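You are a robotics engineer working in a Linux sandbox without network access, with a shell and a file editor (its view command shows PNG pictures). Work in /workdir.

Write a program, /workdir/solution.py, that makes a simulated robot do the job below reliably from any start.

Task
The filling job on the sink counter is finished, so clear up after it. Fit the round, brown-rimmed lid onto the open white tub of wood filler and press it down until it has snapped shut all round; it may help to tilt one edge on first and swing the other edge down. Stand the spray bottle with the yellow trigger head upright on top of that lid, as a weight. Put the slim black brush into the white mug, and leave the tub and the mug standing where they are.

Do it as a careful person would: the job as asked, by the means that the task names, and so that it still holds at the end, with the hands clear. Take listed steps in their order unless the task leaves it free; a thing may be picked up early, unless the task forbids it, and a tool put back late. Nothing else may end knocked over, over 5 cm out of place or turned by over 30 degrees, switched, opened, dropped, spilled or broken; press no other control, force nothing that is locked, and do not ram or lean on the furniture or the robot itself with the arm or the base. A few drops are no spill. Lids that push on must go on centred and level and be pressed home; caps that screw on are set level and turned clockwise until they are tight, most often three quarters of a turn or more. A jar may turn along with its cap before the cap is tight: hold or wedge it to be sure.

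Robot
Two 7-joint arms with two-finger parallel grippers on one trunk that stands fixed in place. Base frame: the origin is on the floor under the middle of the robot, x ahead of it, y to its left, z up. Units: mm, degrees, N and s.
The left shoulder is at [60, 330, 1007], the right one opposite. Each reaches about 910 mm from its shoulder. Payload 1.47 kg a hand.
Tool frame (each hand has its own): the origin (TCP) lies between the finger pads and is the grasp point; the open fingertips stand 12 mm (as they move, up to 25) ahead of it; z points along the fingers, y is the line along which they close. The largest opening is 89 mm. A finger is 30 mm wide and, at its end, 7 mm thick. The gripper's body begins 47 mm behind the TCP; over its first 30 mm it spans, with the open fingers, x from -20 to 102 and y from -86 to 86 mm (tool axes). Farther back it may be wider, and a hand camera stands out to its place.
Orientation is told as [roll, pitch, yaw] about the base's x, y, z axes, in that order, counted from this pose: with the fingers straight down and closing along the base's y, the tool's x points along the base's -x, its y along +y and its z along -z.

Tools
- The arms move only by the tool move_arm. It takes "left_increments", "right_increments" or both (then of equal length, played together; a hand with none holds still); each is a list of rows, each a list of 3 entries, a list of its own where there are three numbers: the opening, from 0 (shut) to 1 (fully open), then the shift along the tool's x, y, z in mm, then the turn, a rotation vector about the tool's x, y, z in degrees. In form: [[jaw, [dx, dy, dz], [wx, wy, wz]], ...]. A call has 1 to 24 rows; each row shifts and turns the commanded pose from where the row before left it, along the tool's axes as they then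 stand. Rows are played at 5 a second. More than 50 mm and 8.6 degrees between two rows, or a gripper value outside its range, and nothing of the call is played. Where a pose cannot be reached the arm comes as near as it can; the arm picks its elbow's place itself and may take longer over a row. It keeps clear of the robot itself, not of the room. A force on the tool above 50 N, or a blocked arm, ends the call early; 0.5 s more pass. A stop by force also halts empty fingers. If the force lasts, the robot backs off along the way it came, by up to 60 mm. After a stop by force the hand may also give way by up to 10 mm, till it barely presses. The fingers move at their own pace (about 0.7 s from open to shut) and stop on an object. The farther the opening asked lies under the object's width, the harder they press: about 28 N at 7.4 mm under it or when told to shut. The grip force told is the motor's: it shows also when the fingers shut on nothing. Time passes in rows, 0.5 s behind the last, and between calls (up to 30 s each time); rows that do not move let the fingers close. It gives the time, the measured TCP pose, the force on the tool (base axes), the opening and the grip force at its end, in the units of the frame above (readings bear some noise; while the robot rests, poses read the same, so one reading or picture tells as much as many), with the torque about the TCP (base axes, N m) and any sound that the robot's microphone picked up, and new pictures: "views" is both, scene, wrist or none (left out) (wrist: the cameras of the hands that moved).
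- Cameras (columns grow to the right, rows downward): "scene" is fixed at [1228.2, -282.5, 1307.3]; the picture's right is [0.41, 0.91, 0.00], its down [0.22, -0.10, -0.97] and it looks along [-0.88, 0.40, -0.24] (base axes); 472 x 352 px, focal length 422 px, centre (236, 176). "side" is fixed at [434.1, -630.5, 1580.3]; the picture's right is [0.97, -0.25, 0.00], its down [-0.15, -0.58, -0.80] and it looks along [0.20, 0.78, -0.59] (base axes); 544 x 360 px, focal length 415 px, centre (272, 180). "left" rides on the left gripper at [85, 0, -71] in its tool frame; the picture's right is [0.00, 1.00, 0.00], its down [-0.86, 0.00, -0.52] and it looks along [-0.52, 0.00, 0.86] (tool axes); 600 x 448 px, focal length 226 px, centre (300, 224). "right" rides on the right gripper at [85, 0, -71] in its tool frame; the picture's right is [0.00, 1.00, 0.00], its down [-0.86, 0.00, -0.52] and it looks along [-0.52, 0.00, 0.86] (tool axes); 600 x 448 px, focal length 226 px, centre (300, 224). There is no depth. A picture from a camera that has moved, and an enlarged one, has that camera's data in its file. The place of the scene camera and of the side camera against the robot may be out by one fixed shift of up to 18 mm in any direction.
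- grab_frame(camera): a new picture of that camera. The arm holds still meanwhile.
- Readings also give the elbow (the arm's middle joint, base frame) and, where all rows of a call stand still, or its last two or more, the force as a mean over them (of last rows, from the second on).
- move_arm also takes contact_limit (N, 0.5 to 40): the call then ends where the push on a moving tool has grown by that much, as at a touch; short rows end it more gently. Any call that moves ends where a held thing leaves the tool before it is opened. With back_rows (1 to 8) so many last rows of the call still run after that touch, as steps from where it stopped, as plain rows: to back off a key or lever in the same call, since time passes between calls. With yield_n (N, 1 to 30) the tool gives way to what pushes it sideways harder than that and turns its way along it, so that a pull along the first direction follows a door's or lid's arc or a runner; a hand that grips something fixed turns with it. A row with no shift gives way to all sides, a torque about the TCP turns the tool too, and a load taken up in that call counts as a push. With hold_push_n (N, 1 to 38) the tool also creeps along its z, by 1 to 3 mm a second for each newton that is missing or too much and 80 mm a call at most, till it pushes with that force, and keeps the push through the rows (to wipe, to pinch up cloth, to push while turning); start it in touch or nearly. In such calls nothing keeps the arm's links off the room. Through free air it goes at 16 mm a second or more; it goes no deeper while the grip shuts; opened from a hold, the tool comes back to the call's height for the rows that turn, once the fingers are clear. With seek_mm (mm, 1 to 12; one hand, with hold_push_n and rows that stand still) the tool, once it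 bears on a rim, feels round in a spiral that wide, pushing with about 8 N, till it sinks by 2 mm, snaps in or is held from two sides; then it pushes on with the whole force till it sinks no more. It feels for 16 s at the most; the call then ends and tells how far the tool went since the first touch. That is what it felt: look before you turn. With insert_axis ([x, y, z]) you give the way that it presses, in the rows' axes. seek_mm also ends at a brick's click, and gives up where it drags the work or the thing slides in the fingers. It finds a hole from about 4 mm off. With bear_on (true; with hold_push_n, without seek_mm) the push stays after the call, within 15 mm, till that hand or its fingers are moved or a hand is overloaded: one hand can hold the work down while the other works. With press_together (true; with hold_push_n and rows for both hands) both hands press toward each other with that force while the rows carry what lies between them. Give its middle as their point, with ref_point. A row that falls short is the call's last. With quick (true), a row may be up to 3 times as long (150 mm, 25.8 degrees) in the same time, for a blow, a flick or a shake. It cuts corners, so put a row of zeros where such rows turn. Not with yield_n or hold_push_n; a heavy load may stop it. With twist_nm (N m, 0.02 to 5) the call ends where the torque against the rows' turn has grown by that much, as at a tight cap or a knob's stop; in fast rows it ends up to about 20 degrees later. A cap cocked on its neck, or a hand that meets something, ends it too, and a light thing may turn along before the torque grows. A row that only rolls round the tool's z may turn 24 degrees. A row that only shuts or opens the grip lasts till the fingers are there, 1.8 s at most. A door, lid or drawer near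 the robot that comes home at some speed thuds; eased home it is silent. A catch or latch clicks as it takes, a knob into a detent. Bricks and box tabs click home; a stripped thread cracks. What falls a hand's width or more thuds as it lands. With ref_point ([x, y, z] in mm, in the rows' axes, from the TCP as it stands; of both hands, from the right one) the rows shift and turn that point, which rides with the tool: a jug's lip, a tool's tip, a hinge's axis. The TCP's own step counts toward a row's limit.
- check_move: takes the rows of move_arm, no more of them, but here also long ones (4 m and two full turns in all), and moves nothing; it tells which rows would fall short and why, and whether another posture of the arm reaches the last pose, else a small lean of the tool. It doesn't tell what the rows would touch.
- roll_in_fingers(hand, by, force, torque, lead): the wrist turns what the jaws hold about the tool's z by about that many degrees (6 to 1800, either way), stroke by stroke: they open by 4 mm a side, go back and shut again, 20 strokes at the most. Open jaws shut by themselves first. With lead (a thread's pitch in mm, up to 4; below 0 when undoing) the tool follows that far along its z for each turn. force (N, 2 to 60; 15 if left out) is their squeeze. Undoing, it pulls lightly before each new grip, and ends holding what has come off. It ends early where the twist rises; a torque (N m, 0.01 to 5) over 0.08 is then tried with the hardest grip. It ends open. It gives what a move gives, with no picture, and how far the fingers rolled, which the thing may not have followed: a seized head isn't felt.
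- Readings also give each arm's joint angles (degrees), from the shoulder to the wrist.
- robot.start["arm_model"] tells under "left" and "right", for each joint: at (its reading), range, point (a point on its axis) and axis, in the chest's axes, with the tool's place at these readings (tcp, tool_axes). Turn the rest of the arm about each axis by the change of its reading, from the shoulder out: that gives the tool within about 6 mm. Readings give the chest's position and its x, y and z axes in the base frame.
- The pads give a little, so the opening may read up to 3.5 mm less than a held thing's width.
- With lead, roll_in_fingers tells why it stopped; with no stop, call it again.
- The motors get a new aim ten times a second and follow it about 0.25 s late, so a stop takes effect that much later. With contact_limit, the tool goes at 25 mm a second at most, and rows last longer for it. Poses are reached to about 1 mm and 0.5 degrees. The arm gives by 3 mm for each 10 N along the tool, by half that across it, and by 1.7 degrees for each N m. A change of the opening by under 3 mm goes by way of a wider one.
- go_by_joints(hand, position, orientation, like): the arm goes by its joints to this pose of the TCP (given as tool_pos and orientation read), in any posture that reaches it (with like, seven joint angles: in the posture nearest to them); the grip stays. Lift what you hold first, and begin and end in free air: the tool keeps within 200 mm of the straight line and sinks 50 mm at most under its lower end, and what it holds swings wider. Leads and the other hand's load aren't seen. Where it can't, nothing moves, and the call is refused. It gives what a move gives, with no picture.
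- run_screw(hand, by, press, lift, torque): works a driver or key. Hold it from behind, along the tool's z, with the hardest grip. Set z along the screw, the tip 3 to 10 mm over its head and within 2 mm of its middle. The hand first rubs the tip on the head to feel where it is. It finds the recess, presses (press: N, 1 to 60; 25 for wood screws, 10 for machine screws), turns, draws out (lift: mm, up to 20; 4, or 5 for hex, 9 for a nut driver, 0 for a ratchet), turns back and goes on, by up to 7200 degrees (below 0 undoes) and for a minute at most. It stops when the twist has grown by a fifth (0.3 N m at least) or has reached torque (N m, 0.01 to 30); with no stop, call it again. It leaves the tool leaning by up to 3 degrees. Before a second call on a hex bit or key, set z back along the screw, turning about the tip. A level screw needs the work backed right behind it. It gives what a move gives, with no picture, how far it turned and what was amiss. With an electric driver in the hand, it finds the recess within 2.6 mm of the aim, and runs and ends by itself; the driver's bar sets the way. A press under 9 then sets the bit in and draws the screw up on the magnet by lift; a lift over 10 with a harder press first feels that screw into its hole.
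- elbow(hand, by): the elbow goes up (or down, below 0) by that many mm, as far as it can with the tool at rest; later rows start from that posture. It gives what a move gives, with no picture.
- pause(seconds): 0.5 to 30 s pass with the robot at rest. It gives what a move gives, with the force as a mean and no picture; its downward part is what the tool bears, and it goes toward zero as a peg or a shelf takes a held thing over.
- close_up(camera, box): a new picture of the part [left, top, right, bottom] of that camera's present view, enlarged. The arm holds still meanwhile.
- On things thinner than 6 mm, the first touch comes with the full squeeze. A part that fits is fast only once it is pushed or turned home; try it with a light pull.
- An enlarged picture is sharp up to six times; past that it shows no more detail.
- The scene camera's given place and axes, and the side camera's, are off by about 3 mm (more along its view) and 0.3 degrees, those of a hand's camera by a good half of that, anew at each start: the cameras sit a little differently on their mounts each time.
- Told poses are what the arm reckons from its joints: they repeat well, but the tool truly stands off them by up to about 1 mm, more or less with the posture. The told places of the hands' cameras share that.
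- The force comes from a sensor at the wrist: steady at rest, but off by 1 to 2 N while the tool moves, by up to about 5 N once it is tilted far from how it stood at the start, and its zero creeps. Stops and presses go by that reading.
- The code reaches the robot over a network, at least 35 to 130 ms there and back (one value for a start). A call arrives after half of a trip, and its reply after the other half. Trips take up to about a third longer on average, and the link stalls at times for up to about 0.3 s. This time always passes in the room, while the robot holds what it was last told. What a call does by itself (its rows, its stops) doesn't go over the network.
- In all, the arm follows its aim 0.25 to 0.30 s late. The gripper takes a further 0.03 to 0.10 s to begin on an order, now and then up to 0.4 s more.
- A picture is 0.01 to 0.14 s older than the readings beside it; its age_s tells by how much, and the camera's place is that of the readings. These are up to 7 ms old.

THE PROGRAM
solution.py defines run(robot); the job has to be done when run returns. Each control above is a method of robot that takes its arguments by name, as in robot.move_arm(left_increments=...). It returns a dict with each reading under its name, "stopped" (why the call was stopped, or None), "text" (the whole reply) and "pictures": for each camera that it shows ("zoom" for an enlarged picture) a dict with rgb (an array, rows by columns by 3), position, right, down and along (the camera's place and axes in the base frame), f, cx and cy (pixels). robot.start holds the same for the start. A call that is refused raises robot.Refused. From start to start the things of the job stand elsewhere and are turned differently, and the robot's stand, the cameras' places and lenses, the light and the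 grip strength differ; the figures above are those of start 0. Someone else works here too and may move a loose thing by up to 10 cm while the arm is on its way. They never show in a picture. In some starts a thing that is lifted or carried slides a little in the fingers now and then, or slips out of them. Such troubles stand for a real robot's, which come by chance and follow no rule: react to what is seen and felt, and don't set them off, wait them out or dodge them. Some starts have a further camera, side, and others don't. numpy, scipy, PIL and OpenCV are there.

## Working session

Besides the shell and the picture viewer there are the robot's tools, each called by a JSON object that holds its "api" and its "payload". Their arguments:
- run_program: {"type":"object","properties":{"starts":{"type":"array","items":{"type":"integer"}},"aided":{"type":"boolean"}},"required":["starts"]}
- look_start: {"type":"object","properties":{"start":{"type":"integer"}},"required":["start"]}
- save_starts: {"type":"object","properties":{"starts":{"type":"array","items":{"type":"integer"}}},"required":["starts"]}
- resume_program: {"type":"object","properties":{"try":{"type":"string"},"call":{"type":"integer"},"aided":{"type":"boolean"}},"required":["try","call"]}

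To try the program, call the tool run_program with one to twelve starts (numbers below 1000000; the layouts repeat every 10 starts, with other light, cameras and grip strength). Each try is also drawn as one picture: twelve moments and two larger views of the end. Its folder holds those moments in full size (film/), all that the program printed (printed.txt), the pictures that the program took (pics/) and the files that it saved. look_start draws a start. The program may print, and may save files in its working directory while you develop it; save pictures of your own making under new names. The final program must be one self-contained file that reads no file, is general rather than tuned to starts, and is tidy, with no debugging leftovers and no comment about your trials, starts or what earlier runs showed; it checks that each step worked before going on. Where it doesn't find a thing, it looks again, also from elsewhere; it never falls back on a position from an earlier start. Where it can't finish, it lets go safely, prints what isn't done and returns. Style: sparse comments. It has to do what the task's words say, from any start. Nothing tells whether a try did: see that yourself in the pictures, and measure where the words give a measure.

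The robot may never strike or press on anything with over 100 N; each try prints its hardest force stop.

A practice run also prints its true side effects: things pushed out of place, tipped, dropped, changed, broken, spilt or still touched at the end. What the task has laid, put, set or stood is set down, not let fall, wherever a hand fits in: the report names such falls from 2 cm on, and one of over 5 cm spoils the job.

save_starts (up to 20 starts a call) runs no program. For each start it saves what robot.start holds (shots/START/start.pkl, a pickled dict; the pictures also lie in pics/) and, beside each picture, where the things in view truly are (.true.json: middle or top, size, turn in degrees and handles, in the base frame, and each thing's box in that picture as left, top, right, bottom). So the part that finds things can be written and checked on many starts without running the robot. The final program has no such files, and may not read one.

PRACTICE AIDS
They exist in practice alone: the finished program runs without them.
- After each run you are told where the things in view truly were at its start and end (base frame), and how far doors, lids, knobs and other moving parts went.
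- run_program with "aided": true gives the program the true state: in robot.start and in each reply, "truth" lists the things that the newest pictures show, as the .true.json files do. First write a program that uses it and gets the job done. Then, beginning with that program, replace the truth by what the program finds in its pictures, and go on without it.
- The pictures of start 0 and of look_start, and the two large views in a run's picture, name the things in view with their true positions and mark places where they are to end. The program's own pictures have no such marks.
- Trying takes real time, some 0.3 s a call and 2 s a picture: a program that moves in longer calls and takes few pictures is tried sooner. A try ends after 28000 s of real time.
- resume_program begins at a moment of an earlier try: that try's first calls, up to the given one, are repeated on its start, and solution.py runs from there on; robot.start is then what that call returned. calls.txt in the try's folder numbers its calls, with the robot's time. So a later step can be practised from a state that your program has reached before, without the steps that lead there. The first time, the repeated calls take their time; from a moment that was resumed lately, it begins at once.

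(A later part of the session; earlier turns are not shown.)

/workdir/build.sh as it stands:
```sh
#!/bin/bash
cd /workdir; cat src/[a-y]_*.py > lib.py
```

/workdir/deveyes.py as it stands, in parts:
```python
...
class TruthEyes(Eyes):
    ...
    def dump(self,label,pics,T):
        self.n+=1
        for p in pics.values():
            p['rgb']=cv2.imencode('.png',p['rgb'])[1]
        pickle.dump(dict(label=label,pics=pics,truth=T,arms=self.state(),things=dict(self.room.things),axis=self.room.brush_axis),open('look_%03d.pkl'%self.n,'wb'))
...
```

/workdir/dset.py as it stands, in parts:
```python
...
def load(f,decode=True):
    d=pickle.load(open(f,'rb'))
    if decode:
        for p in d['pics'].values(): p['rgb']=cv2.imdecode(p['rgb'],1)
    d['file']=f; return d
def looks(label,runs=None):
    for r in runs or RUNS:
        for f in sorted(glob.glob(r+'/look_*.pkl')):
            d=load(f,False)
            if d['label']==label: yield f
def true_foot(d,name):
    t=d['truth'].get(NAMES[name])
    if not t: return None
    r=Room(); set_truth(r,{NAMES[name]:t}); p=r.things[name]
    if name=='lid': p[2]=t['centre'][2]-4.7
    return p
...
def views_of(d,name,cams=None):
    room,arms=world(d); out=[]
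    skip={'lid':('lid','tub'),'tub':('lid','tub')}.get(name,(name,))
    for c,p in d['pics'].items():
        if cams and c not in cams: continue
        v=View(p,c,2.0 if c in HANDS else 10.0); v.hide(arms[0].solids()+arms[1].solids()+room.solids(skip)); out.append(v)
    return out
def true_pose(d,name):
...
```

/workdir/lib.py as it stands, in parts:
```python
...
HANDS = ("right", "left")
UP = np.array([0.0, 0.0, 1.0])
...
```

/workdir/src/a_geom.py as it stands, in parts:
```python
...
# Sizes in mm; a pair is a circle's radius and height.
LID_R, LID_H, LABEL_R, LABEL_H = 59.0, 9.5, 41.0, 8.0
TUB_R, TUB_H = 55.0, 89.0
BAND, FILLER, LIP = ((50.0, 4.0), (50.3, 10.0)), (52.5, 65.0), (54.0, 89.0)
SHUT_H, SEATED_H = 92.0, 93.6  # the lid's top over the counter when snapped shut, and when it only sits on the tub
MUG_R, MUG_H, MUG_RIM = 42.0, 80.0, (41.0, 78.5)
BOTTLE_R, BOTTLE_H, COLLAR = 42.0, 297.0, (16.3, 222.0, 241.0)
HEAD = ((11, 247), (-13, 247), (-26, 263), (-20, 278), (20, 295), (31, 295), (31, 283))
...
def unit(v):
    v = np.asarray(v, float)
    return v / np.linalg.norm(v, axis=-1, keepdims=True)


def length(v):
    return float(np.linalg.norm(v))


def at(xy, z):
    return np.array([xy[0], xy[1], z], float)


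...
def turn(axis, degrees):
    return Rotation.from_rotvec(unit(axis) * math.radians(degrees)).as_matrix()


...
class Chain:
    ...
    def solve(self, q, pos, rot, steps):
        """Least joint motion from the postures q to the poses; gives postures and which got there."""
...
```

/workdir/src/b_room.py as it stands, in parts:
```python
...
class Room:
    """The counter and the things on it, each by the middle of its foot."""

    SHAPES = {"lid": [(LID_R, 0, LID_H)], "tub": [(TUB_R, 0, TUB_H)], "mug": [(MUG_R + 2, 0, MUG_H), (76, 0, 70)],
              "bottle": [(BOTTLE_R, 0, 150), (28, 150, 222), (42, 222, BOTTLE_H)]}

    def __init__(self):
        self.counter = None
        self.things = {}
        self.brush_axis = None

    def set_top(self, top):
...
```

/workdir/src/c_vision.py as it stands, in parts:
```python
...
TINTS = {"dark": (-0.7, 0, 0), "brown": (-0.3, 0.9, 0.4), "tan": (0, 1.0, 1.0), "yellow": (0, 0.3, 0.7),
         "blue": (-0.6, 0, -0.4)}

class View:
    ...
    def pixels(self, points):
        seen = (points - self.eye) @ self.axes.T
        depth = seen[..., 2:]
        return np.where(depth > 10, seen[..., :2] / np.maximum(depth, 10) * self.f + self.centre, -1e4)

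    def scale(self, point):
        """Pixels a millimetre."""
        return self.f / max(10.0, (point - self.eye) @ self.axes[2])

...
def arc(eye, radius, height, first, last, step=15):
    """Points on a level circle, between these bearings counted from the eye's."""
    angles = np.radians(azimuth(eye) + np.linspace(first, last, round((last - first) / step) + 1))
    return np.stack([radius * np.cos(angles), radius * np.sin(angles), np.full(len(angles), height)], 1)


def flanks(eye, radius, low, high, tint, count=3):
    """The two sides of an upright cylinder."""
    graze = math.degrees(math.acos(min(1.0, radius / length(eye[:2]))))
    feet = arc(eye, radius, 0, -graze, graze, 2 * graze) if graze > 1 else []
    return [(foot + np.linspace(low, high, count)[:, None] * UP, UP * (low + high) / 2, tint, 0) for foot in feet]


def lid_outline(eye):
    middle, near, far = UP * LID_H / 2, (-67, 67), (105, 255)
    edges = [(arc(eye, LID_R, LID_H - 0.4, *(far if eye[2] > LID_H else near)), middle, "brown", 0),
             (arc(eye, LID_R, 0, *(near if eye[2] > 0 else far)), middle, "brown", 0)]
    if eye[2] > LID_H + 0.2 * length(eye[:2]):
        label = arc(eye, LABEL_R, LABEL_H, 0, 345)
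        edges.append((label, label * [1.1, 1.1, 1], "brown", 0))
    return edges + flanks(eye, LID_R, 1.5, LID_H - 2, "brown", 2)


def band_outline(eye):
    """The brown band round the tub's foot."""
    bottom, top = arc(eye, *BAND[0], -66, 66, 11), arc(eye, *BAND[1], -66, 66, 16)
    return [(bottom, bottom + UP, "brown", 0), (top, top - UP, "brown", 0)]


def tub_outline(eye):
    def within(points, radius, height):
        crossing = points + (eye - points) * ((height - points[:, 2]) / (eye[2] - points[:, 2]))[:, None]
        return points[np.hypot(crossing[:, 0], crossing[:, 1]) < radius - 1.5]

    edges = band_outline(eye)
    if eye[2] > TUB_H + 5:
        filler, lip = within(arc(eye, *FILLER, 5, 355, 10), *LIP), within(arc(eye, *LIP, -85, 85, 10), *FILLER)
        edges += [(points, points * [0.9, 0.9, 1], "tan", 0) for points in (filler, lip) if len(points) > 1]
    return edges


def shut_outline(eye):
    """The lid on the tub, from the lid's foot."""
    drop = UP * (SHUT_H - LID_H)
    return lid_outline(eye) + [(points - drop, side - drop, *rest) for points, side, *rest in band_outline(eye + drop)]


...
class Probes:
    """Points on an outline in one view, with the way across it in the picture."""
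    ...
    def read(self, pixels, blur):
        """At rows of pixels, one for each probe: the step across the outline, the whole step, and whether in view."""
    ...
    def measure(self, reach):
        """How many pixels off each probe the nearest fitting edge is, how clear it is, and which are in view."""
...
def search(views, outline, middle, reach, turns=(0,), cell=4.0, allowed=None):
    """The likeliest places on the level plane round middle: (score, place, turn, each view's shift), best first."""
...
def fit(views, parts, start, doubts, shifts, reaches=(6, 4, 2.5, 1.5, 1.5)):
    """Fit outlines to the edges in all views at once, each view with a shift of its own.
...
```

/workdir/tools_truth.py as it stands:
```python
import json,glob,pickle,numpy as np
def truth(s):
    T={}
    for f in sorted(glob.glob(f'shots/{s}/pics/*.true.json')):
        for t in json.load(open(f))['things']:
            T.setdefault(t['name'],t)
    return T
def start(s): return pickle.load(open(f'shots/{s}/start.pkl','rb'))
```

View /workdir/pics/m.png

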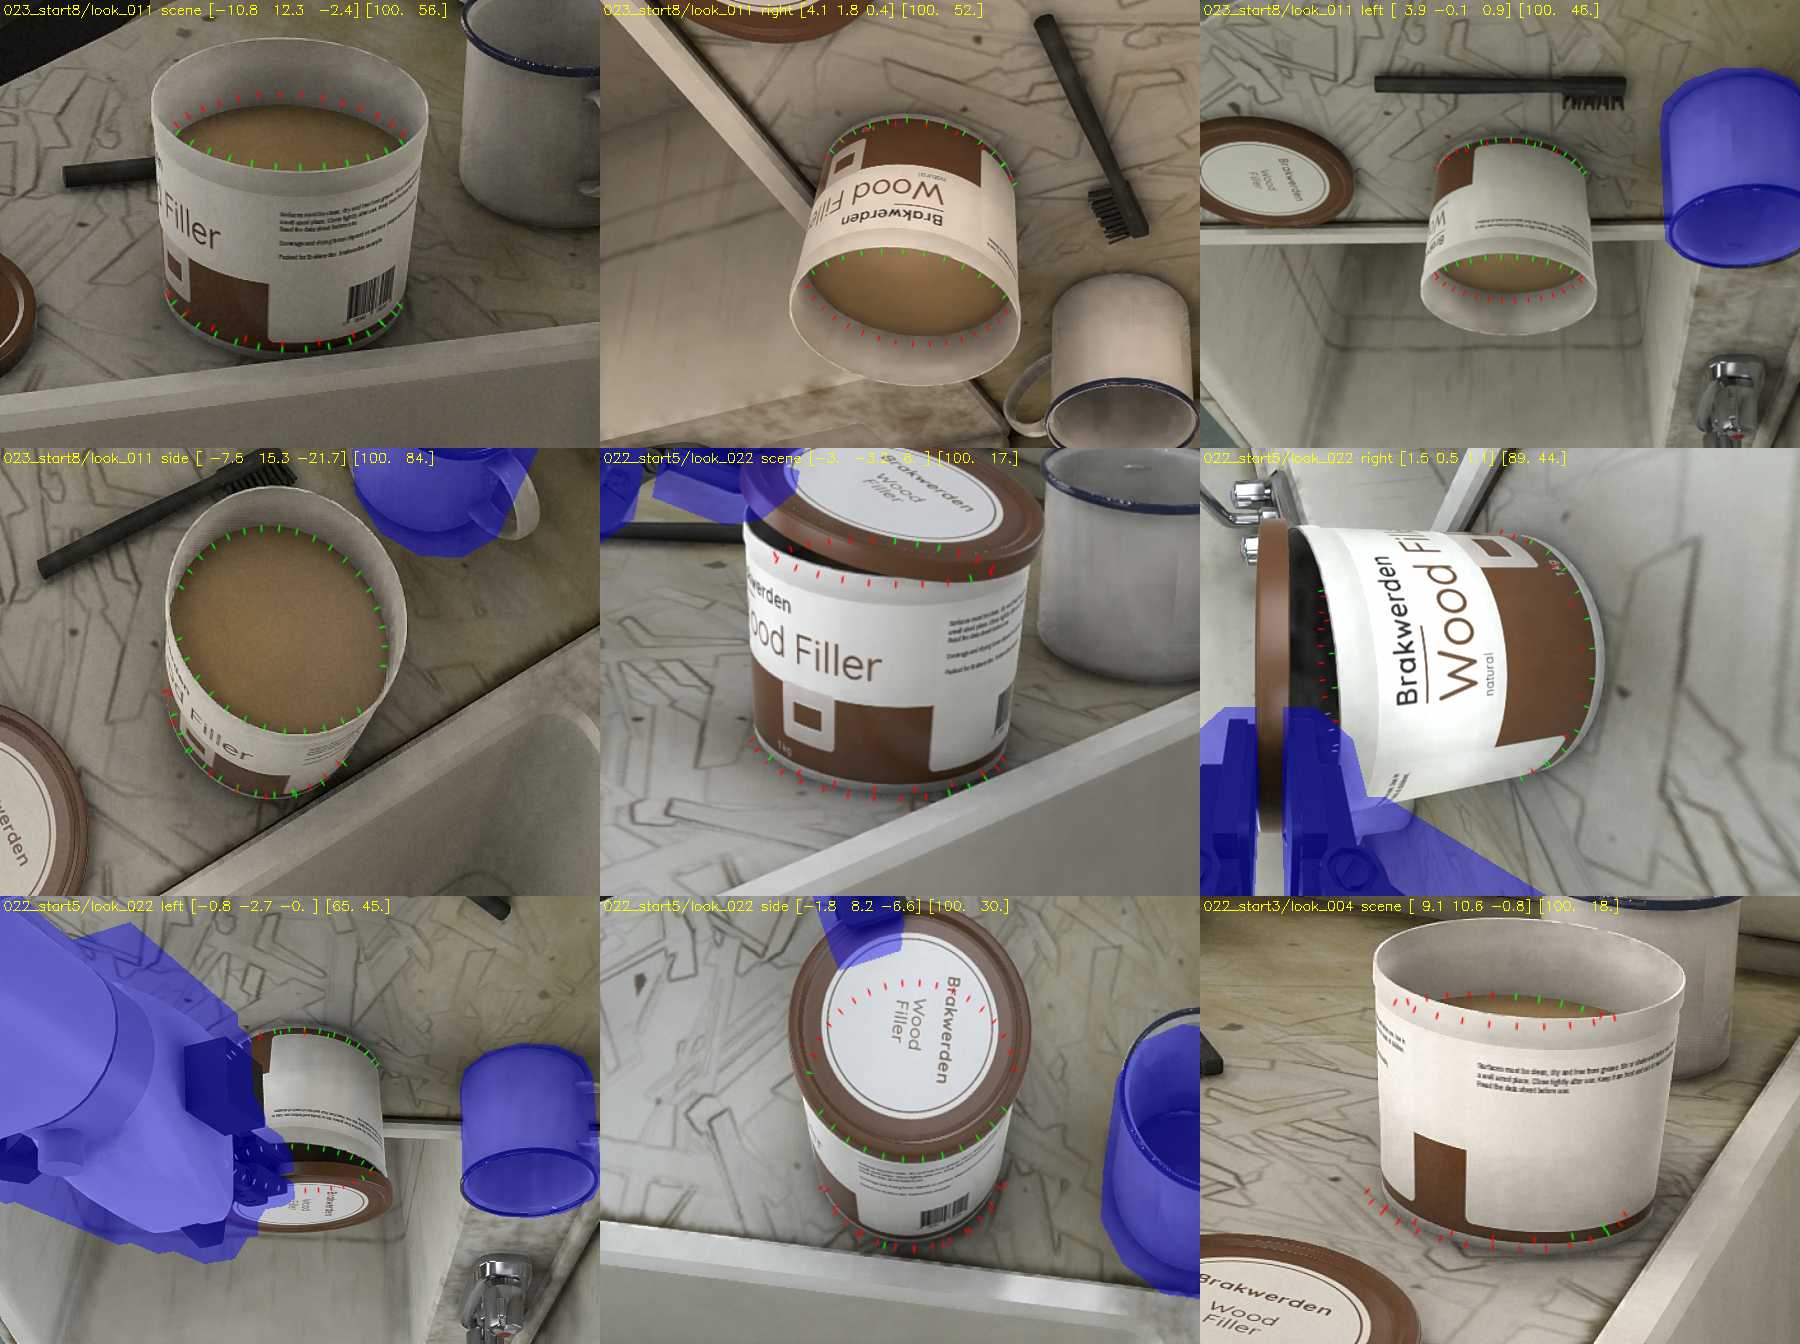

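```bash
cd /workdir && sed -i 's/"blue": (-0.6, 0, -0.4)}/"blue": (-0.6, 0, -0.4), "light": (1.0, 0, 0)}/' src/c_vision.py && ./build.sh && cat > t_cal.py <<'EOF'
from dset import *
import sys,lib
def within(eye,points,radius,height):
    c=points+(eye-points)*((height-points[:,2])/(eye[2]-points[:,2]))[:,None]
    return points[np.hypot(c[:,0],c[:,1])<radius-1.5]
def up(p,t): return [(p,p+UP,t,0)]
def dn(p,t): return [(p,p-UP,t,0)]
def inw(p,t): return [(p,p*[.9,.9,1],t,0)] if len(p)>1 else []
def outw(p,t): return [(p,p*[1.1,1.1,1],t,0)] if len(p)>1 else []
F={'tub':{'band0':([50,4.5],lambda e,r,h,G:up(arc(e,r,h,-66,66,11),'brown')),
 'band1':([50.3,10.],lambda e,r,h,G:dn(arc(e,r,h,-66,66,11),'brown')),
 'filler':([52.,58.],lambda e,r,h,G:inw(within(e,arc(e,r,h,5,355,10),*G['lip']),'tan') if e[2]>95 else []),
 'lip':([54.,89.],lambda e,r,h,G:inw(within(e,arc(e,r,h,-85,85,10),*G['filler']),'tan') if e[2]>95 else []),
 'far':([55.,89.],lambda e,r,h,G:inw(arc(e,r,h,90,270,10),'light')),
 'fl75':([54.,75.],lambda e,r,h,G:flanks(e,r,70,78,'light',3)),
 'fl55':([53.,55.],lambda e,r,h,G:flanks(e,r,48,62,'light',3)),
 'fl85':([55.,85.],lambda e,r,h,G:flanks(e,r,83,87,'light',3))},
'lid':{'far':([59.,9.],lambda e,r,h,G:inw(arc(e,r,h,105,255),'brown')),'near':([59.,0.],lambda e,r,h,G:up(arc(e,r,h,-67,67),'brown')),
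 'label':([41.,8.],lambda e,r,h,G:outw(arc(e,r,h,0,345),'brown') if e[2]>.3*length(e[:2]) else []),'fl':([59.,4.],lambda e,r,h,G:flanks(e,r,2,7,'brown',2))},
'mug':{'rim':([41.,78.5],lambda e,r,h,G:[(arc(e,r,h,0,348,12),arc(e,r*g,h,0,348,12),'blue',1.7) for g in(.9,1.1)])},
'bottle':{'foot':([16.3,222.],lambda e,r,h,G:up(arc(e,r,h,-60,60,20),'dark')),'fl':([16.3,230.],lambda e,r,h,G:flanks(e,r,225,238,'dark',4))}}
name=sys.argv[1]; fam=F[name]; G={k:np.array(v[0],float) for k,v in fam.items()}; data=[]
for lab in (name,)+(('pair',) if name=='tub' else ()):
  for f in looks(lab):
    d=load(f); tp=true_pose(d,name)
    if not tp or name=='tub' and lab!='pair' and any(a['load'] for a in d['arms'].values()): continue
    for v in views_of(d,name,HANDS):
        if v.scale(tp[1])>1.0 and len(data)<110: data.append([v,tp[1],np.zeros(3)])
print(len(data))
for it,reach in enumerate((6,5,4,3,2,1.5,1.5)):
    n=2*len(G); N=np.eye(n)/9; b=np.zeros(n); keep=[]; st={k:[] for k in G}
    for v,p,s in data:
        A=[];r=[];w=[]
        for i,k in enumerate(G):
            out=lambda e:fam[k][1](e,*G[k],G)
            if not out(v.eye-p-s): continue
            pr=Probes(v,out,(p+s,np.eye(3))); off,clear,seen=pr.measure(reach); base=v.pixels(pr.points)
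            sl=np.stack([np.sum((v.pixels(pr.points+e*.01)-base)*pr.normals,1)/.01 for e in np.eye(3)],1)
            a=np.zeros((len(off),n+3)); a[:,n:]=sl; a[:,2*i]=np.sum(sl*unit(pr.local*[1,1,0]),1); a[:,2*i+1]=sl[:,2]*(not k.startswith('fl'))
            noise=math.hypot(.6,.4*pr.scale); A.append(a); r.append(off); w.append(clear/(noise**2*(1+(off/max(1,.4*reach*pr.scale))**2))*.4)
            st[k]+=list(zip(off[seen]/pr.scale,clear[seen]))
        A=np.vstack(A);r=np.concatenate(r);w=np.concatenate(w); H=A.T@(A*w[:,None]); g=A.T@(w*r); H[n:,n:]+=np.eye(3)/4; g[n:]-=s/4
        K=np.linalg.inv(H[n:,n:]); N+=H[:n,:n]-H[:n,n:]@K@H[n:,:n]; b+=g[:n]-H[:n,n:]@K@g[n:]; keep.append((K,H[n:,:n],g[n:]))
    dx=np.linalg.solve(N,b)
    for i,k in enumerate(G): G[k]+=dx[2*i:2*i+2]
    for (K,C,g),e in zip(keep,data): e[2]=e[2]+K@(g-C@dx); e[0].fields.clear()
for k in G:
    a=np.array(st[k]); ok=a[:,1]>.5; print(k,G[k].round(2).tolist(),'clear %.2f'%ok.mean(),'mad %.2f'%np.median(np.abs(a[ok,0])))
S=np.array([e[2] for e in data]); print('shift',S.mean(0),S.std(0))
EOF
for n in tub lid mug bottle; do python t_cal.py $n; done
```

```text
94
band0 [49.04, 5.11] clear 0.94 mad 0.11
band1 [48.99, 8.91] clear 0.67 mad 0.17
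filler [51.14, 59.38] clear 0.99 mad 0.14
lip [53.41, 89.38] clear 1.00 mad 0.11
far [54.74, 89.67] clear 0.56 mad 0.13
fl75 [53.65, 75.0] clear 0.91 mad 0.21
fl55 [52.48, 55.0] clear 0.93 mad 0.37
fl85 [54.91, 85.0] clear 0.83 mad 0.10
shift [0.4 0.5 0. ] [1.8 1.8 1.4]
110
far [57.34, 8.95] clear 0.89 mad 0.12
near [57.65, 0.92] clear 0.92 mad 0.13
label [42.27, 8.21] clear 1.00 mad 0.14
fl [57.59, 4.0] clear 0.99 mad 0.21
shift [-0.5 -0.4  0. ] [1.3 1.5 1.4]
110
rim [43.27, 78.04] clear 0.90 mad 0.41
shift [ 0.1 -0.3  0. ] [1.3 1.4 1.4]
107
foot [15.85, 223.72] clear 0.90 mad 0.12
fl [16.48, 230.0] clear 0.82 mad 0.15
shift [-0.1 -0.2  0. ] [1.1 1.3 1.5]
```

```bash
cd /workdir && cat > ed.py <<'EOF'
def edit(p,*pairs):
    s=open(p).read()
    for a,b in pairs:
        assert s.count(a)==1,(p,a,s.count(a))
        s=s.replace(a,b)
    open(p,'w').write(s)
def span(p,a,b,new):
    s=open(p).read(); i=s.index(a); j=s.index(b,i) if b else len(s)
    open(p,'w').write(s[:i]+new+s[j:])
EOF
python - <<'EOF'
from ed import *
edit('src/a_geom.py',("59.0, 9.5, 41.0, 8.0","57.6, 9.5, 42.3, 8.2"),("((50.0, 4.0), (50.3, 10.0)), (52.5, 65.0), (54.0, 89.0)","((49.0, 5.1), (49.0, 8.9)), (51.1, 59.4), (53.4, 89.4)"),
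("42.0, 80.0, (41.0, 78.5)","45.0, 80.0, (43.3, 78.0)"),("(16.3, 222.0, 241.0)","(16.3, 223.7, 242.0)"))
edit('src/b_room.py',("MUG_R + 2","MUG_R"))
span('src/c_vision.py','def lid_outline','def shut_outline','''def lid_outline(eye):
    middle, near, far = UP * LID_H / 2, (-67, 67), (105, 255)
    edges = [(arc(eye, LID_R - 0.2, LID_H - 0.5, *(far if eye[2] > LID_H else near)), middle, "brown", 0),
             (arc(eye, LID_R, 0.7, *(near if eye[2] > 0 else far)), middle, "brown", 0)]
    if eye[2] > LID_H + 0.2 * length(eye[:2]):
        label = arc(eye, LABEL_R, LABEL_H, 0, 345)
        edges.append((label, label * [1.1, 1.1, 1], "brown", 0))
    return edges + flanks(eye, LID_R, 2, LID_H - 2.5, "brown", 2)


def wall_outline(eye):
    """The tub's white sides and the brown band round its foot."""
    bottom, top = arc(eye, *BAND[0], -66, 66, 11), arc(eye, *BAND[1], -66, 66, 22)
    return [(bottom, bottom + UP, "brown", 0), (top, top - UP, "brown", 0)] + flanks(eye, 52.2, 50, 74, "light", 4, 53.6)


def tub_outline(eye):
    def within(points, radius, height):
        crossing = points + (eye - points) * ((height - points[:, 2]) / (eye[2] - points[:, 2]))[:, None]
        return points[np.hypot(crossing[:, 0], crossing[:, 1]) < radius - 1.5]

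    edges = wall_outline(eye) + flanks(eye, TUB_R, TUB_H - 6, TUB_H - 2, "light", 2)
    if eye[2] > TUB_H + 5:
        filler, lip = within(arc(eye, *FILLER, 5, 355, 10), *LIP), within(arc(eye, *LIP, -85, 85, 10), *FILLER)
        edges += [(points, points * [0.9, 0.9, 1], "tan", 0) for points in (filler, lip) if len(points) > 1]
    return edges


''')
edit('src/c_vision.py',("band_outline(eye + drop)","wall_outline(eye + drop)"))
span('src/c_vision.py','def flanks','def lid_outline','''def flanks(eye, radius, low, high, tint, count, top_radius=None):
    """The two sides of an upright cylinder or cone."""
    graze = math.degrees(math.acos(min(0.99, radius / length(eye[:2]))))
    ends = zip(*(arc(eye, r, h, -graze, graze, 2 * graze) for r, h in ((radius, low), (top_radius or radius, high))))
    return [(np.linspace(a, b, count), UP * (low + high) / 2, tint, 0) for a, b in ends]


''')
EOF
./build.sh; cat > t_det.py <<'EOF'
from dset import *
import sys,time
name=sys.argv[1]; res=[]
TURNS={'bottle':range(0,360,30),'brush':range(0,360,5)}.get(name,(0,))
rng=np.random.default_rng(0)
def one(vs,out,pk):
    sc,place,deg,sh=pk
    x,sh,shares=fit(vs,lambda x:[(out,(at(x,place[2]),turn(UP,x[2])))],[*place[:2],deg],[20,20,20],sh)
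    return sc,x,shares[:,0],sh
for lab in sys.argv[2:]:
  for f in looks(lab):
    d=load(f); tp=true_pose(d,name)
    if not tp or name=='tub' and any(a['load'] for a in d['arms'].values()): continue
    if name=='tub' and (true_foot(d,'lid') if 'lid' in d['truth'] else d['things']['lid'])[2]>1000: continue
    out,p,yaw=tp; vs=views_of(d,name); t0=time.time()
    reach=45 if lab==name else 130
    pks=search(vs,out,p+at(rng.uniform(-1,1,2)*reach*.4,0),reach,TURNS); t1=time.time()
    rs=[one(vs,out,pk) for pk in pks]
    line=f[14:-4].replace('look_','')+' %.1fs'%(t1-t0)
    for sc,x,sh,_ in rs:
        e=length(x[:2]-p[:2]); ey=(x[2]-yaw+180)%360-180 if len(TURNS)>1 else 0
        line+=' | %.2f e%.1f y%.0f '%(sc,e,ey)+' '.join('%s%d/%d'%(v.camera[:2],q[1]*100,q[0]*100) for v,q in zip(vs,sh))
        res.append((f,e,ey,sc,sh,[v.camera for v in vs]))
    if not rs: res.append((f,999,0,0,np.zeros((1,2)),['none']))
    print(line,flush=True)
pickle.dump(res,open('/tmp/det_%s.pkl'%name,'wb'))
EOF
export OMP_NUM_THREADS=1 OPENBLAS_NUM_THREADS=1
(python t_det.py lid lid wide_lid watch > /tmp/lid.txt; python t_det.py tub tub wide_tub watch > /tmp/tub.txt;  python t_det.py mug mug wide_mug watch > /tmp/mug.txt; python t_det.py bottle bottle wide_bottle watch > /tmp/bottle.txt) & python t_det.py brush brush wide_brush watch > /tmp/brush.txt; wait
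cat > t_sum.py <<'EOF'
import pickle,sys,numpy as np
for name in sys.argv[1:]:
    R=pickle.load(open('/tmp/det_%s.pkl'%name,'rb')); by={}
    for r in R: by.setdefault(r[0],[]).append(r)
    def q(r): 
        sh=r[4]; return np.maximum(sh[:,1]-.3*sh[:,0],0).sum(), (sh[:,1]-.3*sh[:,0]).max()
    T=[];F=[];miss=0
    for f,rs in by.items():
        ok=lambda r:r[1]<12 and abs(r[2])<25
        g=[r for r in rs if ok(r)]; b=[r for r in rs if r[1]>20 and r[1]<999]
        if not ok(rs[0]): miss+=1; print('  first peak wrong',f[14:],round(rs[0][1]),round(rs[0][2]),len(g))
        if g: T.append((g[0][3],*q(g[0]),g[0][1],abs(g[0][2])))
        F+=[(r[3],*q(r)) for r in b]
    T=np.array(T);F=np.array(F); np.set_printoptions(precision=2,suppress=True)
    print(name,len(by),'miss',miss); print(' true pct 0,2,10,50,95,100\n',np.percentile(T,[0,2,10,50,95,100],axis=0).T); print(' false 50,90,99,100',len(F),'\n',np.percentile(F,[50,90,99,100],axis=0).T if len(F) else '')
EOF
python t_sum.py lid tub mug bottle brush
```

```text
lid 189 miss 0
 true pct 0,2,10,50,95,100
 [[0.21 0.29 0.43 1.45 2.02 2.14]
 [0.65 0.77 1.   2.04 2.69 2.8 ]
 [0.34 0.37 0.43 0.65 0.7  0.7 ]
 [0.3  0.44 0.7  1.92 4.48 9.2 ]
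 [0.   0.   0.   0.   0.   0.  ]]
 false 50,90,99,100 108 
 [[0.18 0.38 0.81 0.86]
 [1.12 1.4  1.67 1.7 ]
 [0.63 0.7  0.7  0.7 ]]
tub 37 miss 0
 true pct 0,2,10,50,95,100
 [[0.46 0.56 0.75 0.96 1.12 1.21]
 [1.22 1.55 1.89 2.41 2.56 2.58]
 [0.5  0.5  0.55 0.66 0.67 0.68]
 [0.39 0.51 0.72 1.54 4.34 4.44]
 [0.   0.   0.   0.   0.   0.  ]]
 false 50,90,99,100 10 
 [[0.05 0.11 0.15 0.16]
 [1.2  1.28 1.3  1.3 ]
 [0.65 0.67 0.67 0.67]]
  first peak wrong 022_start5/look_043.pkl 16 0 0
  first peak wrong 022_start5/look_044.pkl 16 0 1
  first peak wrong 022_start5/look_046.pkl 16 0 2
  first peak wrong 022_start5/look_047.pkl 15 0 0
  first peak wrong 022_start5/look_049.pkl 15 0 2
  first peak wrong 022_start5/look_050.pkl 14 0 0
  first peak wrong 022_start5/look_058.pkl 14 0 1
  first peak wrong 022_start5/look_059.pkl 17 0 0
  first peak wrong 022_start5/look_008.pkl 137 0 1
  first peak wrong 023_start10/look_004.pkl 145 0 0
mug 77 miss 10
 true pct 0,2,10,50,95,100
 [[ 0.01  0.04  0.13  0.58  0.94  1.35]
 [ 0.58  0.63  0.8   1.61  2.22  2.54]
 [ 0.3   0.32  0.42  0.59  0.67  0.7 ]
 [ 0.22  0.74  1.13  2.34  7.83 11.11]
 [ 0.    0.    0.    0.    0.    0.  ]]
 false 50,90,99,100 36 
 [[0.04 0.1  0.23 0.24]
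 [0.39 1.21 1.35 1.37]
 [0.38 0.65 0.69 0.7 ]]
  first peak wrong 022_start2/look_035.pkl 1 -161 0
  first peak wrong 023_start10/look_065.pkl 14 5 1
  first peak wrong 023_start4/look_047.pkl 17 -2 1
bottle 96 miss 3
 true pct 0,2,10,50,95,100
 [[ 0.41  0.62  0.77  1.16  1.49  1.64]
 [ 0.48  0.54  0.71  1.01  1.51  1.81]
 [ 0.26  0.27  0.31  0.47  0.65  0.69]
 [ 0.34  0.53  1.43  2.54  8.86 10.74]
 [ 0.54  0.71  2.14  8.47 18.14 24.62]]
 false 50,90,99,100 83 
 [[0.38 0.57 0.73 0.84]
 [0.68 0.98 1.09 1.2 ]
 [0.43 0.61 0.68 0.68]]
brush 82 miss 0
 true pct 0,2,10,50,95,100
 [[0.52 0.72 1.04 1.48 1.87 1.99]
 [0.4  0.64 0.78 1.19 2.42 2.78]
 [0.23 0.27 0.32 0.46 0.7  0.7 ]
 [0.08 0.34 1.19 2.87 5.36 7.47]
 [0.   0.03 0.07 0.56 1.15 1.39]]
 false 50,90,99,100 112 
 [[0.73 0.94 1.18 1.27]
 [0.71 1.21 1.5  1.7 ]
 [0.3  0.45 0.6  0.68]]
```

```bash
cd /workdir && ls && wc -l src/*.py && cat build.sh && cat src/a_geom.py src/b_room.py
```

```text
__pycache__
arg.json
build.sh
deveyes.py
devlib.py
devres.py
devworld.py
dset.py
ed.py
lib.py
mont.py
pics
roommap.py
runs
shots
showlook.py
sol_dev.py
solution.py
src
start0
t_cal.py
t_counter.py
t_dbg.py
t_det.py
t_glance.py
t_over.py
t_pinch.py
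t_sum.py
t_top.py
t_ways.py
tools_truth.py
vis.py
  191 src/a_geom.py
   85 src/b_room.py
  271 src/c_vision.py
   82 src/c_zcounter.py
  290 src/d_motion.py
  173 src/e_ways.py
   35 src/f_eyes.py
  397 src/g_job.py
 1524 total
#!/bin/bash
cd /workdir; cat src/[a-y]_*.py > lib.py
"""Clear up the sink counter: lid onto the tub, spray bottle onto the lid, brush into the mug."""
import functools
import itertools
import math

import cv2
import numpy as np
from scipy import ndimage, optimize
from scipy.spatial.transform import Rotation

HANDS = ("right", "left")
UP = np.array([0.0, 0.0, 1.0])
TOOL_DOWN = np.diag([-1.0, 1.0, -1.0])
CAMERA_PLACE = np.array([85.0, 0.0, -71.0])
CAMERA_AXES = np.array([[0.0, 1.0, 0.0], [-0.856, 0.0, -0.517], [-0.517, 0.0, 0.856]])

# Sizes in mm; a pair is a circle's radius and height.
LID_R, LID_H, LABEL_R, LABEL_H = 57.6, 9.5, 42.3, 8.2
TUB_R, TUB_H = 55.0, 89.0
BAND, FILLER, LIP = ((49.0, 5.1), (49.0, 8.9)), (51.1, 59.4), (53.4, 89.4)
SHUT_H, SEATED_H = 92.0, 93.6  # the lid's top over the counter when snapped shut, and when it only sits on the tub
MUG_R, MUG_H, MUG_RIM = 45.0, 80.0, (43.3, 78.0)
BOTTLE_R, BOTTLE_H, COLLAR = 42.0, 297.0, (16.3, 223.7, 242.0)
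HEAD = ((11, 247), (-13, 247), (-26, 263), (-20, 278), (20, 295), (31, 295), (31, 283))
BRUSH_L, BRUSH_R, BRUSH_HEAD, BRISTLES = 145.0, 4.7, 38.0, 18.0
MAX_OPENING = 89.0


class Failed(Exception):
    """A step did not work out."""


# ---------------------------------------------------------------- geometry

def unit(v):
    v = np.asarray(v, float)
    return v / np.linalg.norm(v, axis=-1, keepdims=True)


def length(v):
    return float(np.linalg.norm(v))


def at(xy, z):
    return np.array([xy[0], xy[1], z], float)


def heading(degrees):
    return np.array([math.cos(math.radians(degrees)), math.sin(math.radians(degrees)), 0.0])


def ring(middle, radius, count=12):
    return np.array([middle + heading(a) * radius for a in np.arange(count) * 360 / count])


def azimuth(v):
    return math.degrees(math.atan2(v[1], v[0]))


def turn(axis, degrees):
    return Rotation.from_rotvec(unit(axis) * math.radians(degrees)).as_matrix()


def tool_axes(z, x):
    z = unit(z)
    x = unit(x - z * np.dot(x, z))
    return np.stack([x, np.cross(z, x), z], 1)


def orientation(rot):
    """Roll, pitch and yaw of the tool, as the robot counts them."""
    m = rot @ TOOL_DOWN
    yaw = math.atan2(m[1, 0], m[0, 0])
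    m = turn(UP, -math.degrees(yaw)) @ m
    return np.degrees([math.atan2(-m[1, 2], m[1, 1]), math.atan2(-m[2, 0], m[0, 0]), yaw]).tolist()


def angle_between(ra, rb):
    return math.degrees(Rotation.from_matrix(ra.T @ rb).magnitude())


def between(a, b, step, degrees):
    """Poses on the straight way from pose a (left out) to pose b."""
    spin = Rotation.from_matrix(a[1].T @ b[1]).as_rotvec()
    n = max(1, math.ceil(length(b[0] - a[0]) / step), math.ceil(math.degrees(length(spin)) / degrees))
    return [(a[0] + (b[0] - a[0]) * i / n, a[1] @ Rotation.from_rotvec(spin * i / n).as_matrix())
            for i in range(1, n + 1)]


def tip_reach(opening):
    """How far the fingertips stand ahead of the TCP."""
    return float(np.interp(opening, [0, 22, 44, 67, 89], [24.8, 25.3, 23.9, 19.9, 12.7]))


def box_points(lo, hi, spacing):
    axes = [np.linspace(a, b, max(2, math.ceil((b - a) / spacing) + 1)) for a, b in zip(lo, hi)]
    grid = np.stack(np.meshgrid(*axes), -1).reshape(-1, 3)
    return grid[(np.isclose(grid, lo) | np.isclose(grid, hi)).any(1)]


@functools.lru_cache(None)
def hand_points(opening):
    """Points on the hand's body and on its fingers, in the tool frame."""
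    half, tip = opening / 2, tip_reach(opening)
    body = [box_points((-26, -54, -75), (30, 54, -42), 22), box_points((-34, -55, -150), (37, 55, -95), 36),
            box_points((-56, -20, -117), (-36, 20, -74), 45), box_points((76, -19, -98), (112, 19, -60), 20),
            [[55, 0, -110]]]
    fingers = []
    for side in (-1, 1):
        flip = np.array([1, side, 1])
        body.append(box_points((-7, half + 12, tip - 76), (7, 54 + 0.38 * opening, tip - 62), 25) * flip)
        body.append(box_points((-14, half, tip - 60), (14, half + 18, tip - 38), 30) * flip)
        fingers.append(box_points((-15, half, tip - 32), (15, half + 14, tip - 13), 20) * flip)
        fingers.append(box_points((-15, half, tip - 0.1), (15, half + 7, tip), 15)[::2] * flip)
    return np.vstack(body), np.vstack(fingers)


def hand_solids(opening):
    """The hand's convex parts, in the tool frame."""
    half, tip = opening / 2, tip_reach(opening)
    parts = [box_points((-28, -55, -70), (30, 55, -45), 200), box_points((-34, -55, -165), (37, 55, -70), 200),
             box_points((40, -19, -115), (112, 19, -66), 200)]
    for flip in ([1, 1, 1], [1, -1, 1]):
        parts.append(np.vstack([box_points((-16, half - 1, tip), (16, half + 8, tip + 1), 200),
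                                box_points((-16, half - 1, tip - 45), (16, half + 16, tip - 13), 200)]) * flip)
        parts.append(np.vstack([box_points((-16, half - 1, tip - 60), (16, half + 20, tip - 32), 200),
                                box_points((-9, 40, -75), (9, 58 + 0.38 * opening, tip - 60), 200)]) * flip)
    return parts


def spin_matrices(axis, angles):
    k = np.cross(np.eye(3), axis)
    return np.eye(3) + np.sin(angles)[:, None, None] * k + (1 - np.cos(angles))[:, None, None] * (k @ k)


class Chain:
    """Kinematics of one arm, for many postures at once (radians)."""

    RADII = np.array([68, 62, 62, 66, 58, 56, 54, 66, 42, 42, 46])

    def __init__(self, start, hand):
        model = start["arm_model"][hand]
        origin, axes = np.array(start["chest position"]), np.array(start["chest axes"])
        self.zero = np.radians(model["at"])
        self.low, self.high = np.radians(model["range"]).T
        self.points = origin + np.array(model["point"]) @ axes
        self.axes = unit(np.array(model["axis"]) @ axes)
        self.tcp = origin + np.array(model["tcp"]) @ axes
        self.tool = Rotation.from_matrix((np.array(model["tool_axes"]) @ axes).T).as_matrix()
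        self.shoulder = self.points[0]
        self.low[3] = math.radians(28)  # the elbow is straight a little below this

    def seeds(self, random, count):
        middle, spread = np.radians([[0, 10, 0, 90, 0, 45, 0], [90, 45, 70, 30, 160, 100, 160]])
        return middle + spread * random.uniform(-1, 1, (count, 7))

    def forward(self, q):
        rot, shift = np.broadcast_to(np.eye(3), (len(q), 3, 3)), np.zeros((len(q), 3))
        points, axes = [], []
        for i in range(7):
            points.append(rot @ self.points[i] + shift)
            axes.append(rot @ self.axes[i])
            rot = rot @ spin_matrices(self.axes[i], q[:, i] - self.zero[i])
            shift = points[-1] - rot @ self.points[i]
        return rot @ self.tcp + shift, rot @ self.tool, np.stack(points, 1), np.stack(axes, 1)

    def solve(self, q, pos, rot, steps):
        """Least joint motion from the postures q to the poses; gives postures and which got there."""
        for step in range(steps + 1):
            tcp, tool, points, axes = self.forward(q)
            error = np.hstack([(pos - tcp) / 300, Rotation.from_matrix(rot @ tool.transpose(0, 2, 1)).as_rotvec()])
            size = np.linalg.norm(error, axis=1)
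            if step == steps or size.max() < 0.001:
                return q, size < 0.006
            jac = np.concatenate([np.cross(axes, tcp[:, None] - points) / 300, axes], 2)
            error *= np.minimum(1, 0.5 / np.maximum(size, 1e-9))[:, None]
            gain = np.linalg.solve(jac.transpose(0, 2, 1) @ jac + 0.002 * np.eye(6), error[..., None])
            q = np.clip(q + (jac @ gain)[..., 0], self.low + 0.03, self.high - 0.03)

    def slack(self, q):
        return np.degrees(np.minimum(q - self.low, self.high - q).min(-1))

    def balls(self, q):
        """Centres of balls (RADII) that cover the links, and the tool's poses."""
        tcp, tool, points, axes = self.forward(q)
        shoulder, upper, elbow, wrist = points[:, 1], points[:, 2], points[:, 3], points[:, 5]
        bend = wrist + axes[:, 4] * np.sum((elbow - wrist) * axes[:, 4], 1, keepdims=True)
        centres = [shoulder, shoulder * 0.6 + upper * 0.4, shoulder * 0.25 + upper * 0.75, elbow]
        centres += [bend + (wrist - bend) * t for t in (0.2, 0.47, 0.74, 1.0)]
        centres += [tcp - tool[:, :, 2] * back for back in (175, 210, 250)]
        return np.stack(centres, 1), tcp, tool


class Counter:
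    """The sink counter; u runs along the wall and v towards it, from the corner of the slanting front edge."""

    EDGE = heading(125.2)
    INWARD = heading(35.2)
    EDGE_LENGTH, LEFT_END, SINK_U, SINK_V, WALL_V = 615.0, -355.0, 85.0, 33.0, 578.0

    def __init__(self, corner, degrees):
        self.corner, self.degrees = np.array(corner, float), degrees
        self.top = self.corner[2]
        self.axes = turn(UP, degrees)
        self.edge, self.inward = self.axes @ self.EDGE, self.axes @ self.INWARD

    def local(self, points):
        return (points - self.corner) @ self.axes

    def inset(self, points):
        """How far inside the front edge."""
        return (points - self.corner) @ self.inward

    def margin(self, points):
        """How far inside the outline of the flat top."""
        u, v, _ = np.moveaxis(self.local(points), -1, 0)
        return np.min([self.inset(points), v, u - self.LEFT_END, self.SINK_U - u, self.WALL_V - v], 0)

    def top_distance(self, points):
        u, v, h = np.moveaxis(self.local(points), -1, 0)
        outside = np.max([-self.inset(points) - 6 * (h < -4), -v - 6, self.LEFT_END - u], 0)
        return np.minimum(corner_distance(outside, h), corner_distance(np.maximum(self.SINK_U - u, -v), h - 9))

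    def wall_distance(self, points):
        u, v, h = np.moveaxis(self.local(points), -1, 0)
        jamb = corner_distance(u - self.LEFT_END - 20, self.WALL_V - 35 - v)
        tap = corner_distance(np.maximum(270 - u, 320 - v), h - 170)
        return np.min([self.WALL_V - v, jamb, tap], 0)


def corner_distance(a, b):
    """Signed distance from the region where both a and b are negative."""
    return np.hypot(np.maximum(a, 0), np.maximum(b, 0)) + np.minimum(np.maximum(a, b), 0)


class Room:
    """The counter and the things on it, each by the middle of its foot."""

    SHAPES = {"lid": [(LID_R, 0, LID_H)], "tub": [(TUB_R, 0, TUB_H)], "mug": [(MUG_R, 0, MUG_H), (76, 0, 70)],
              "bottle": [(BOTTLE_R, 0, 150), (28, 150, 222), (42, 222, BOTTLE_H)]}

    def __init__(self):
        self.counter = None
        self.things = {}
        self.brush_axis = None

    def set_top(self, top):
        """Put the counter, and the things with it, at this height."""
        rise = UP * (top - self.counter.top)
        self.counter.corner, self.counter.top = self.counter.corner + rise, top
        for name in self.things:
            self.things[name] = self.things[name] + rise

    def solids(self, skip):
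        """Convex sets of points that cover the standing things."""
        return [np.vstack([ring(foot + UP * h, r) for h in heights]) for name, foot in self.things.items()
                if name not in skip for r, *heights in self.SHAPES.get(name, []) if r < 70]

    def thing_distance(self, name, points):
        offset = points - self.things[name]
        if name == "brush":
            along = np.clip(offset @ self.brush_axis, -BRUSH_L / 2, BRUSH_L / 2)
            return np.linalg.norm(offset - along[..., None] * self.brush_axis, axis=-1) - 2 * BRUSH_R
        out, h = np.hypot(offset[..., 0], offset[..., 1]), offset[..., 2]
        return np.min([corner_distance(out - r, np.maximum(low - h, h - high)) for r, low, high in self.SHAPES[name]], 0)

    def distance(self, points, skip=()):
        x, y, z = np.moveaxis(points, -1, 0)
        found = [np.hypot(x + 135, y) - 35, corner_distance(x - 170, z - 750),
                 corner_distance(np.hypot(x - 60, np.abs(y) - 330) - 65, z - 980)]
        if self.counter and "wall" not in skip:
            found.append(self.counter.wall_distance(points))
        if self.counter and "counter" not in skip:
            found.append(self.counter.top_distance(points))
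        found += [self.thing_distance(name, points) for name in self.things if name not in skip]
        return np.min(found, 0)
```

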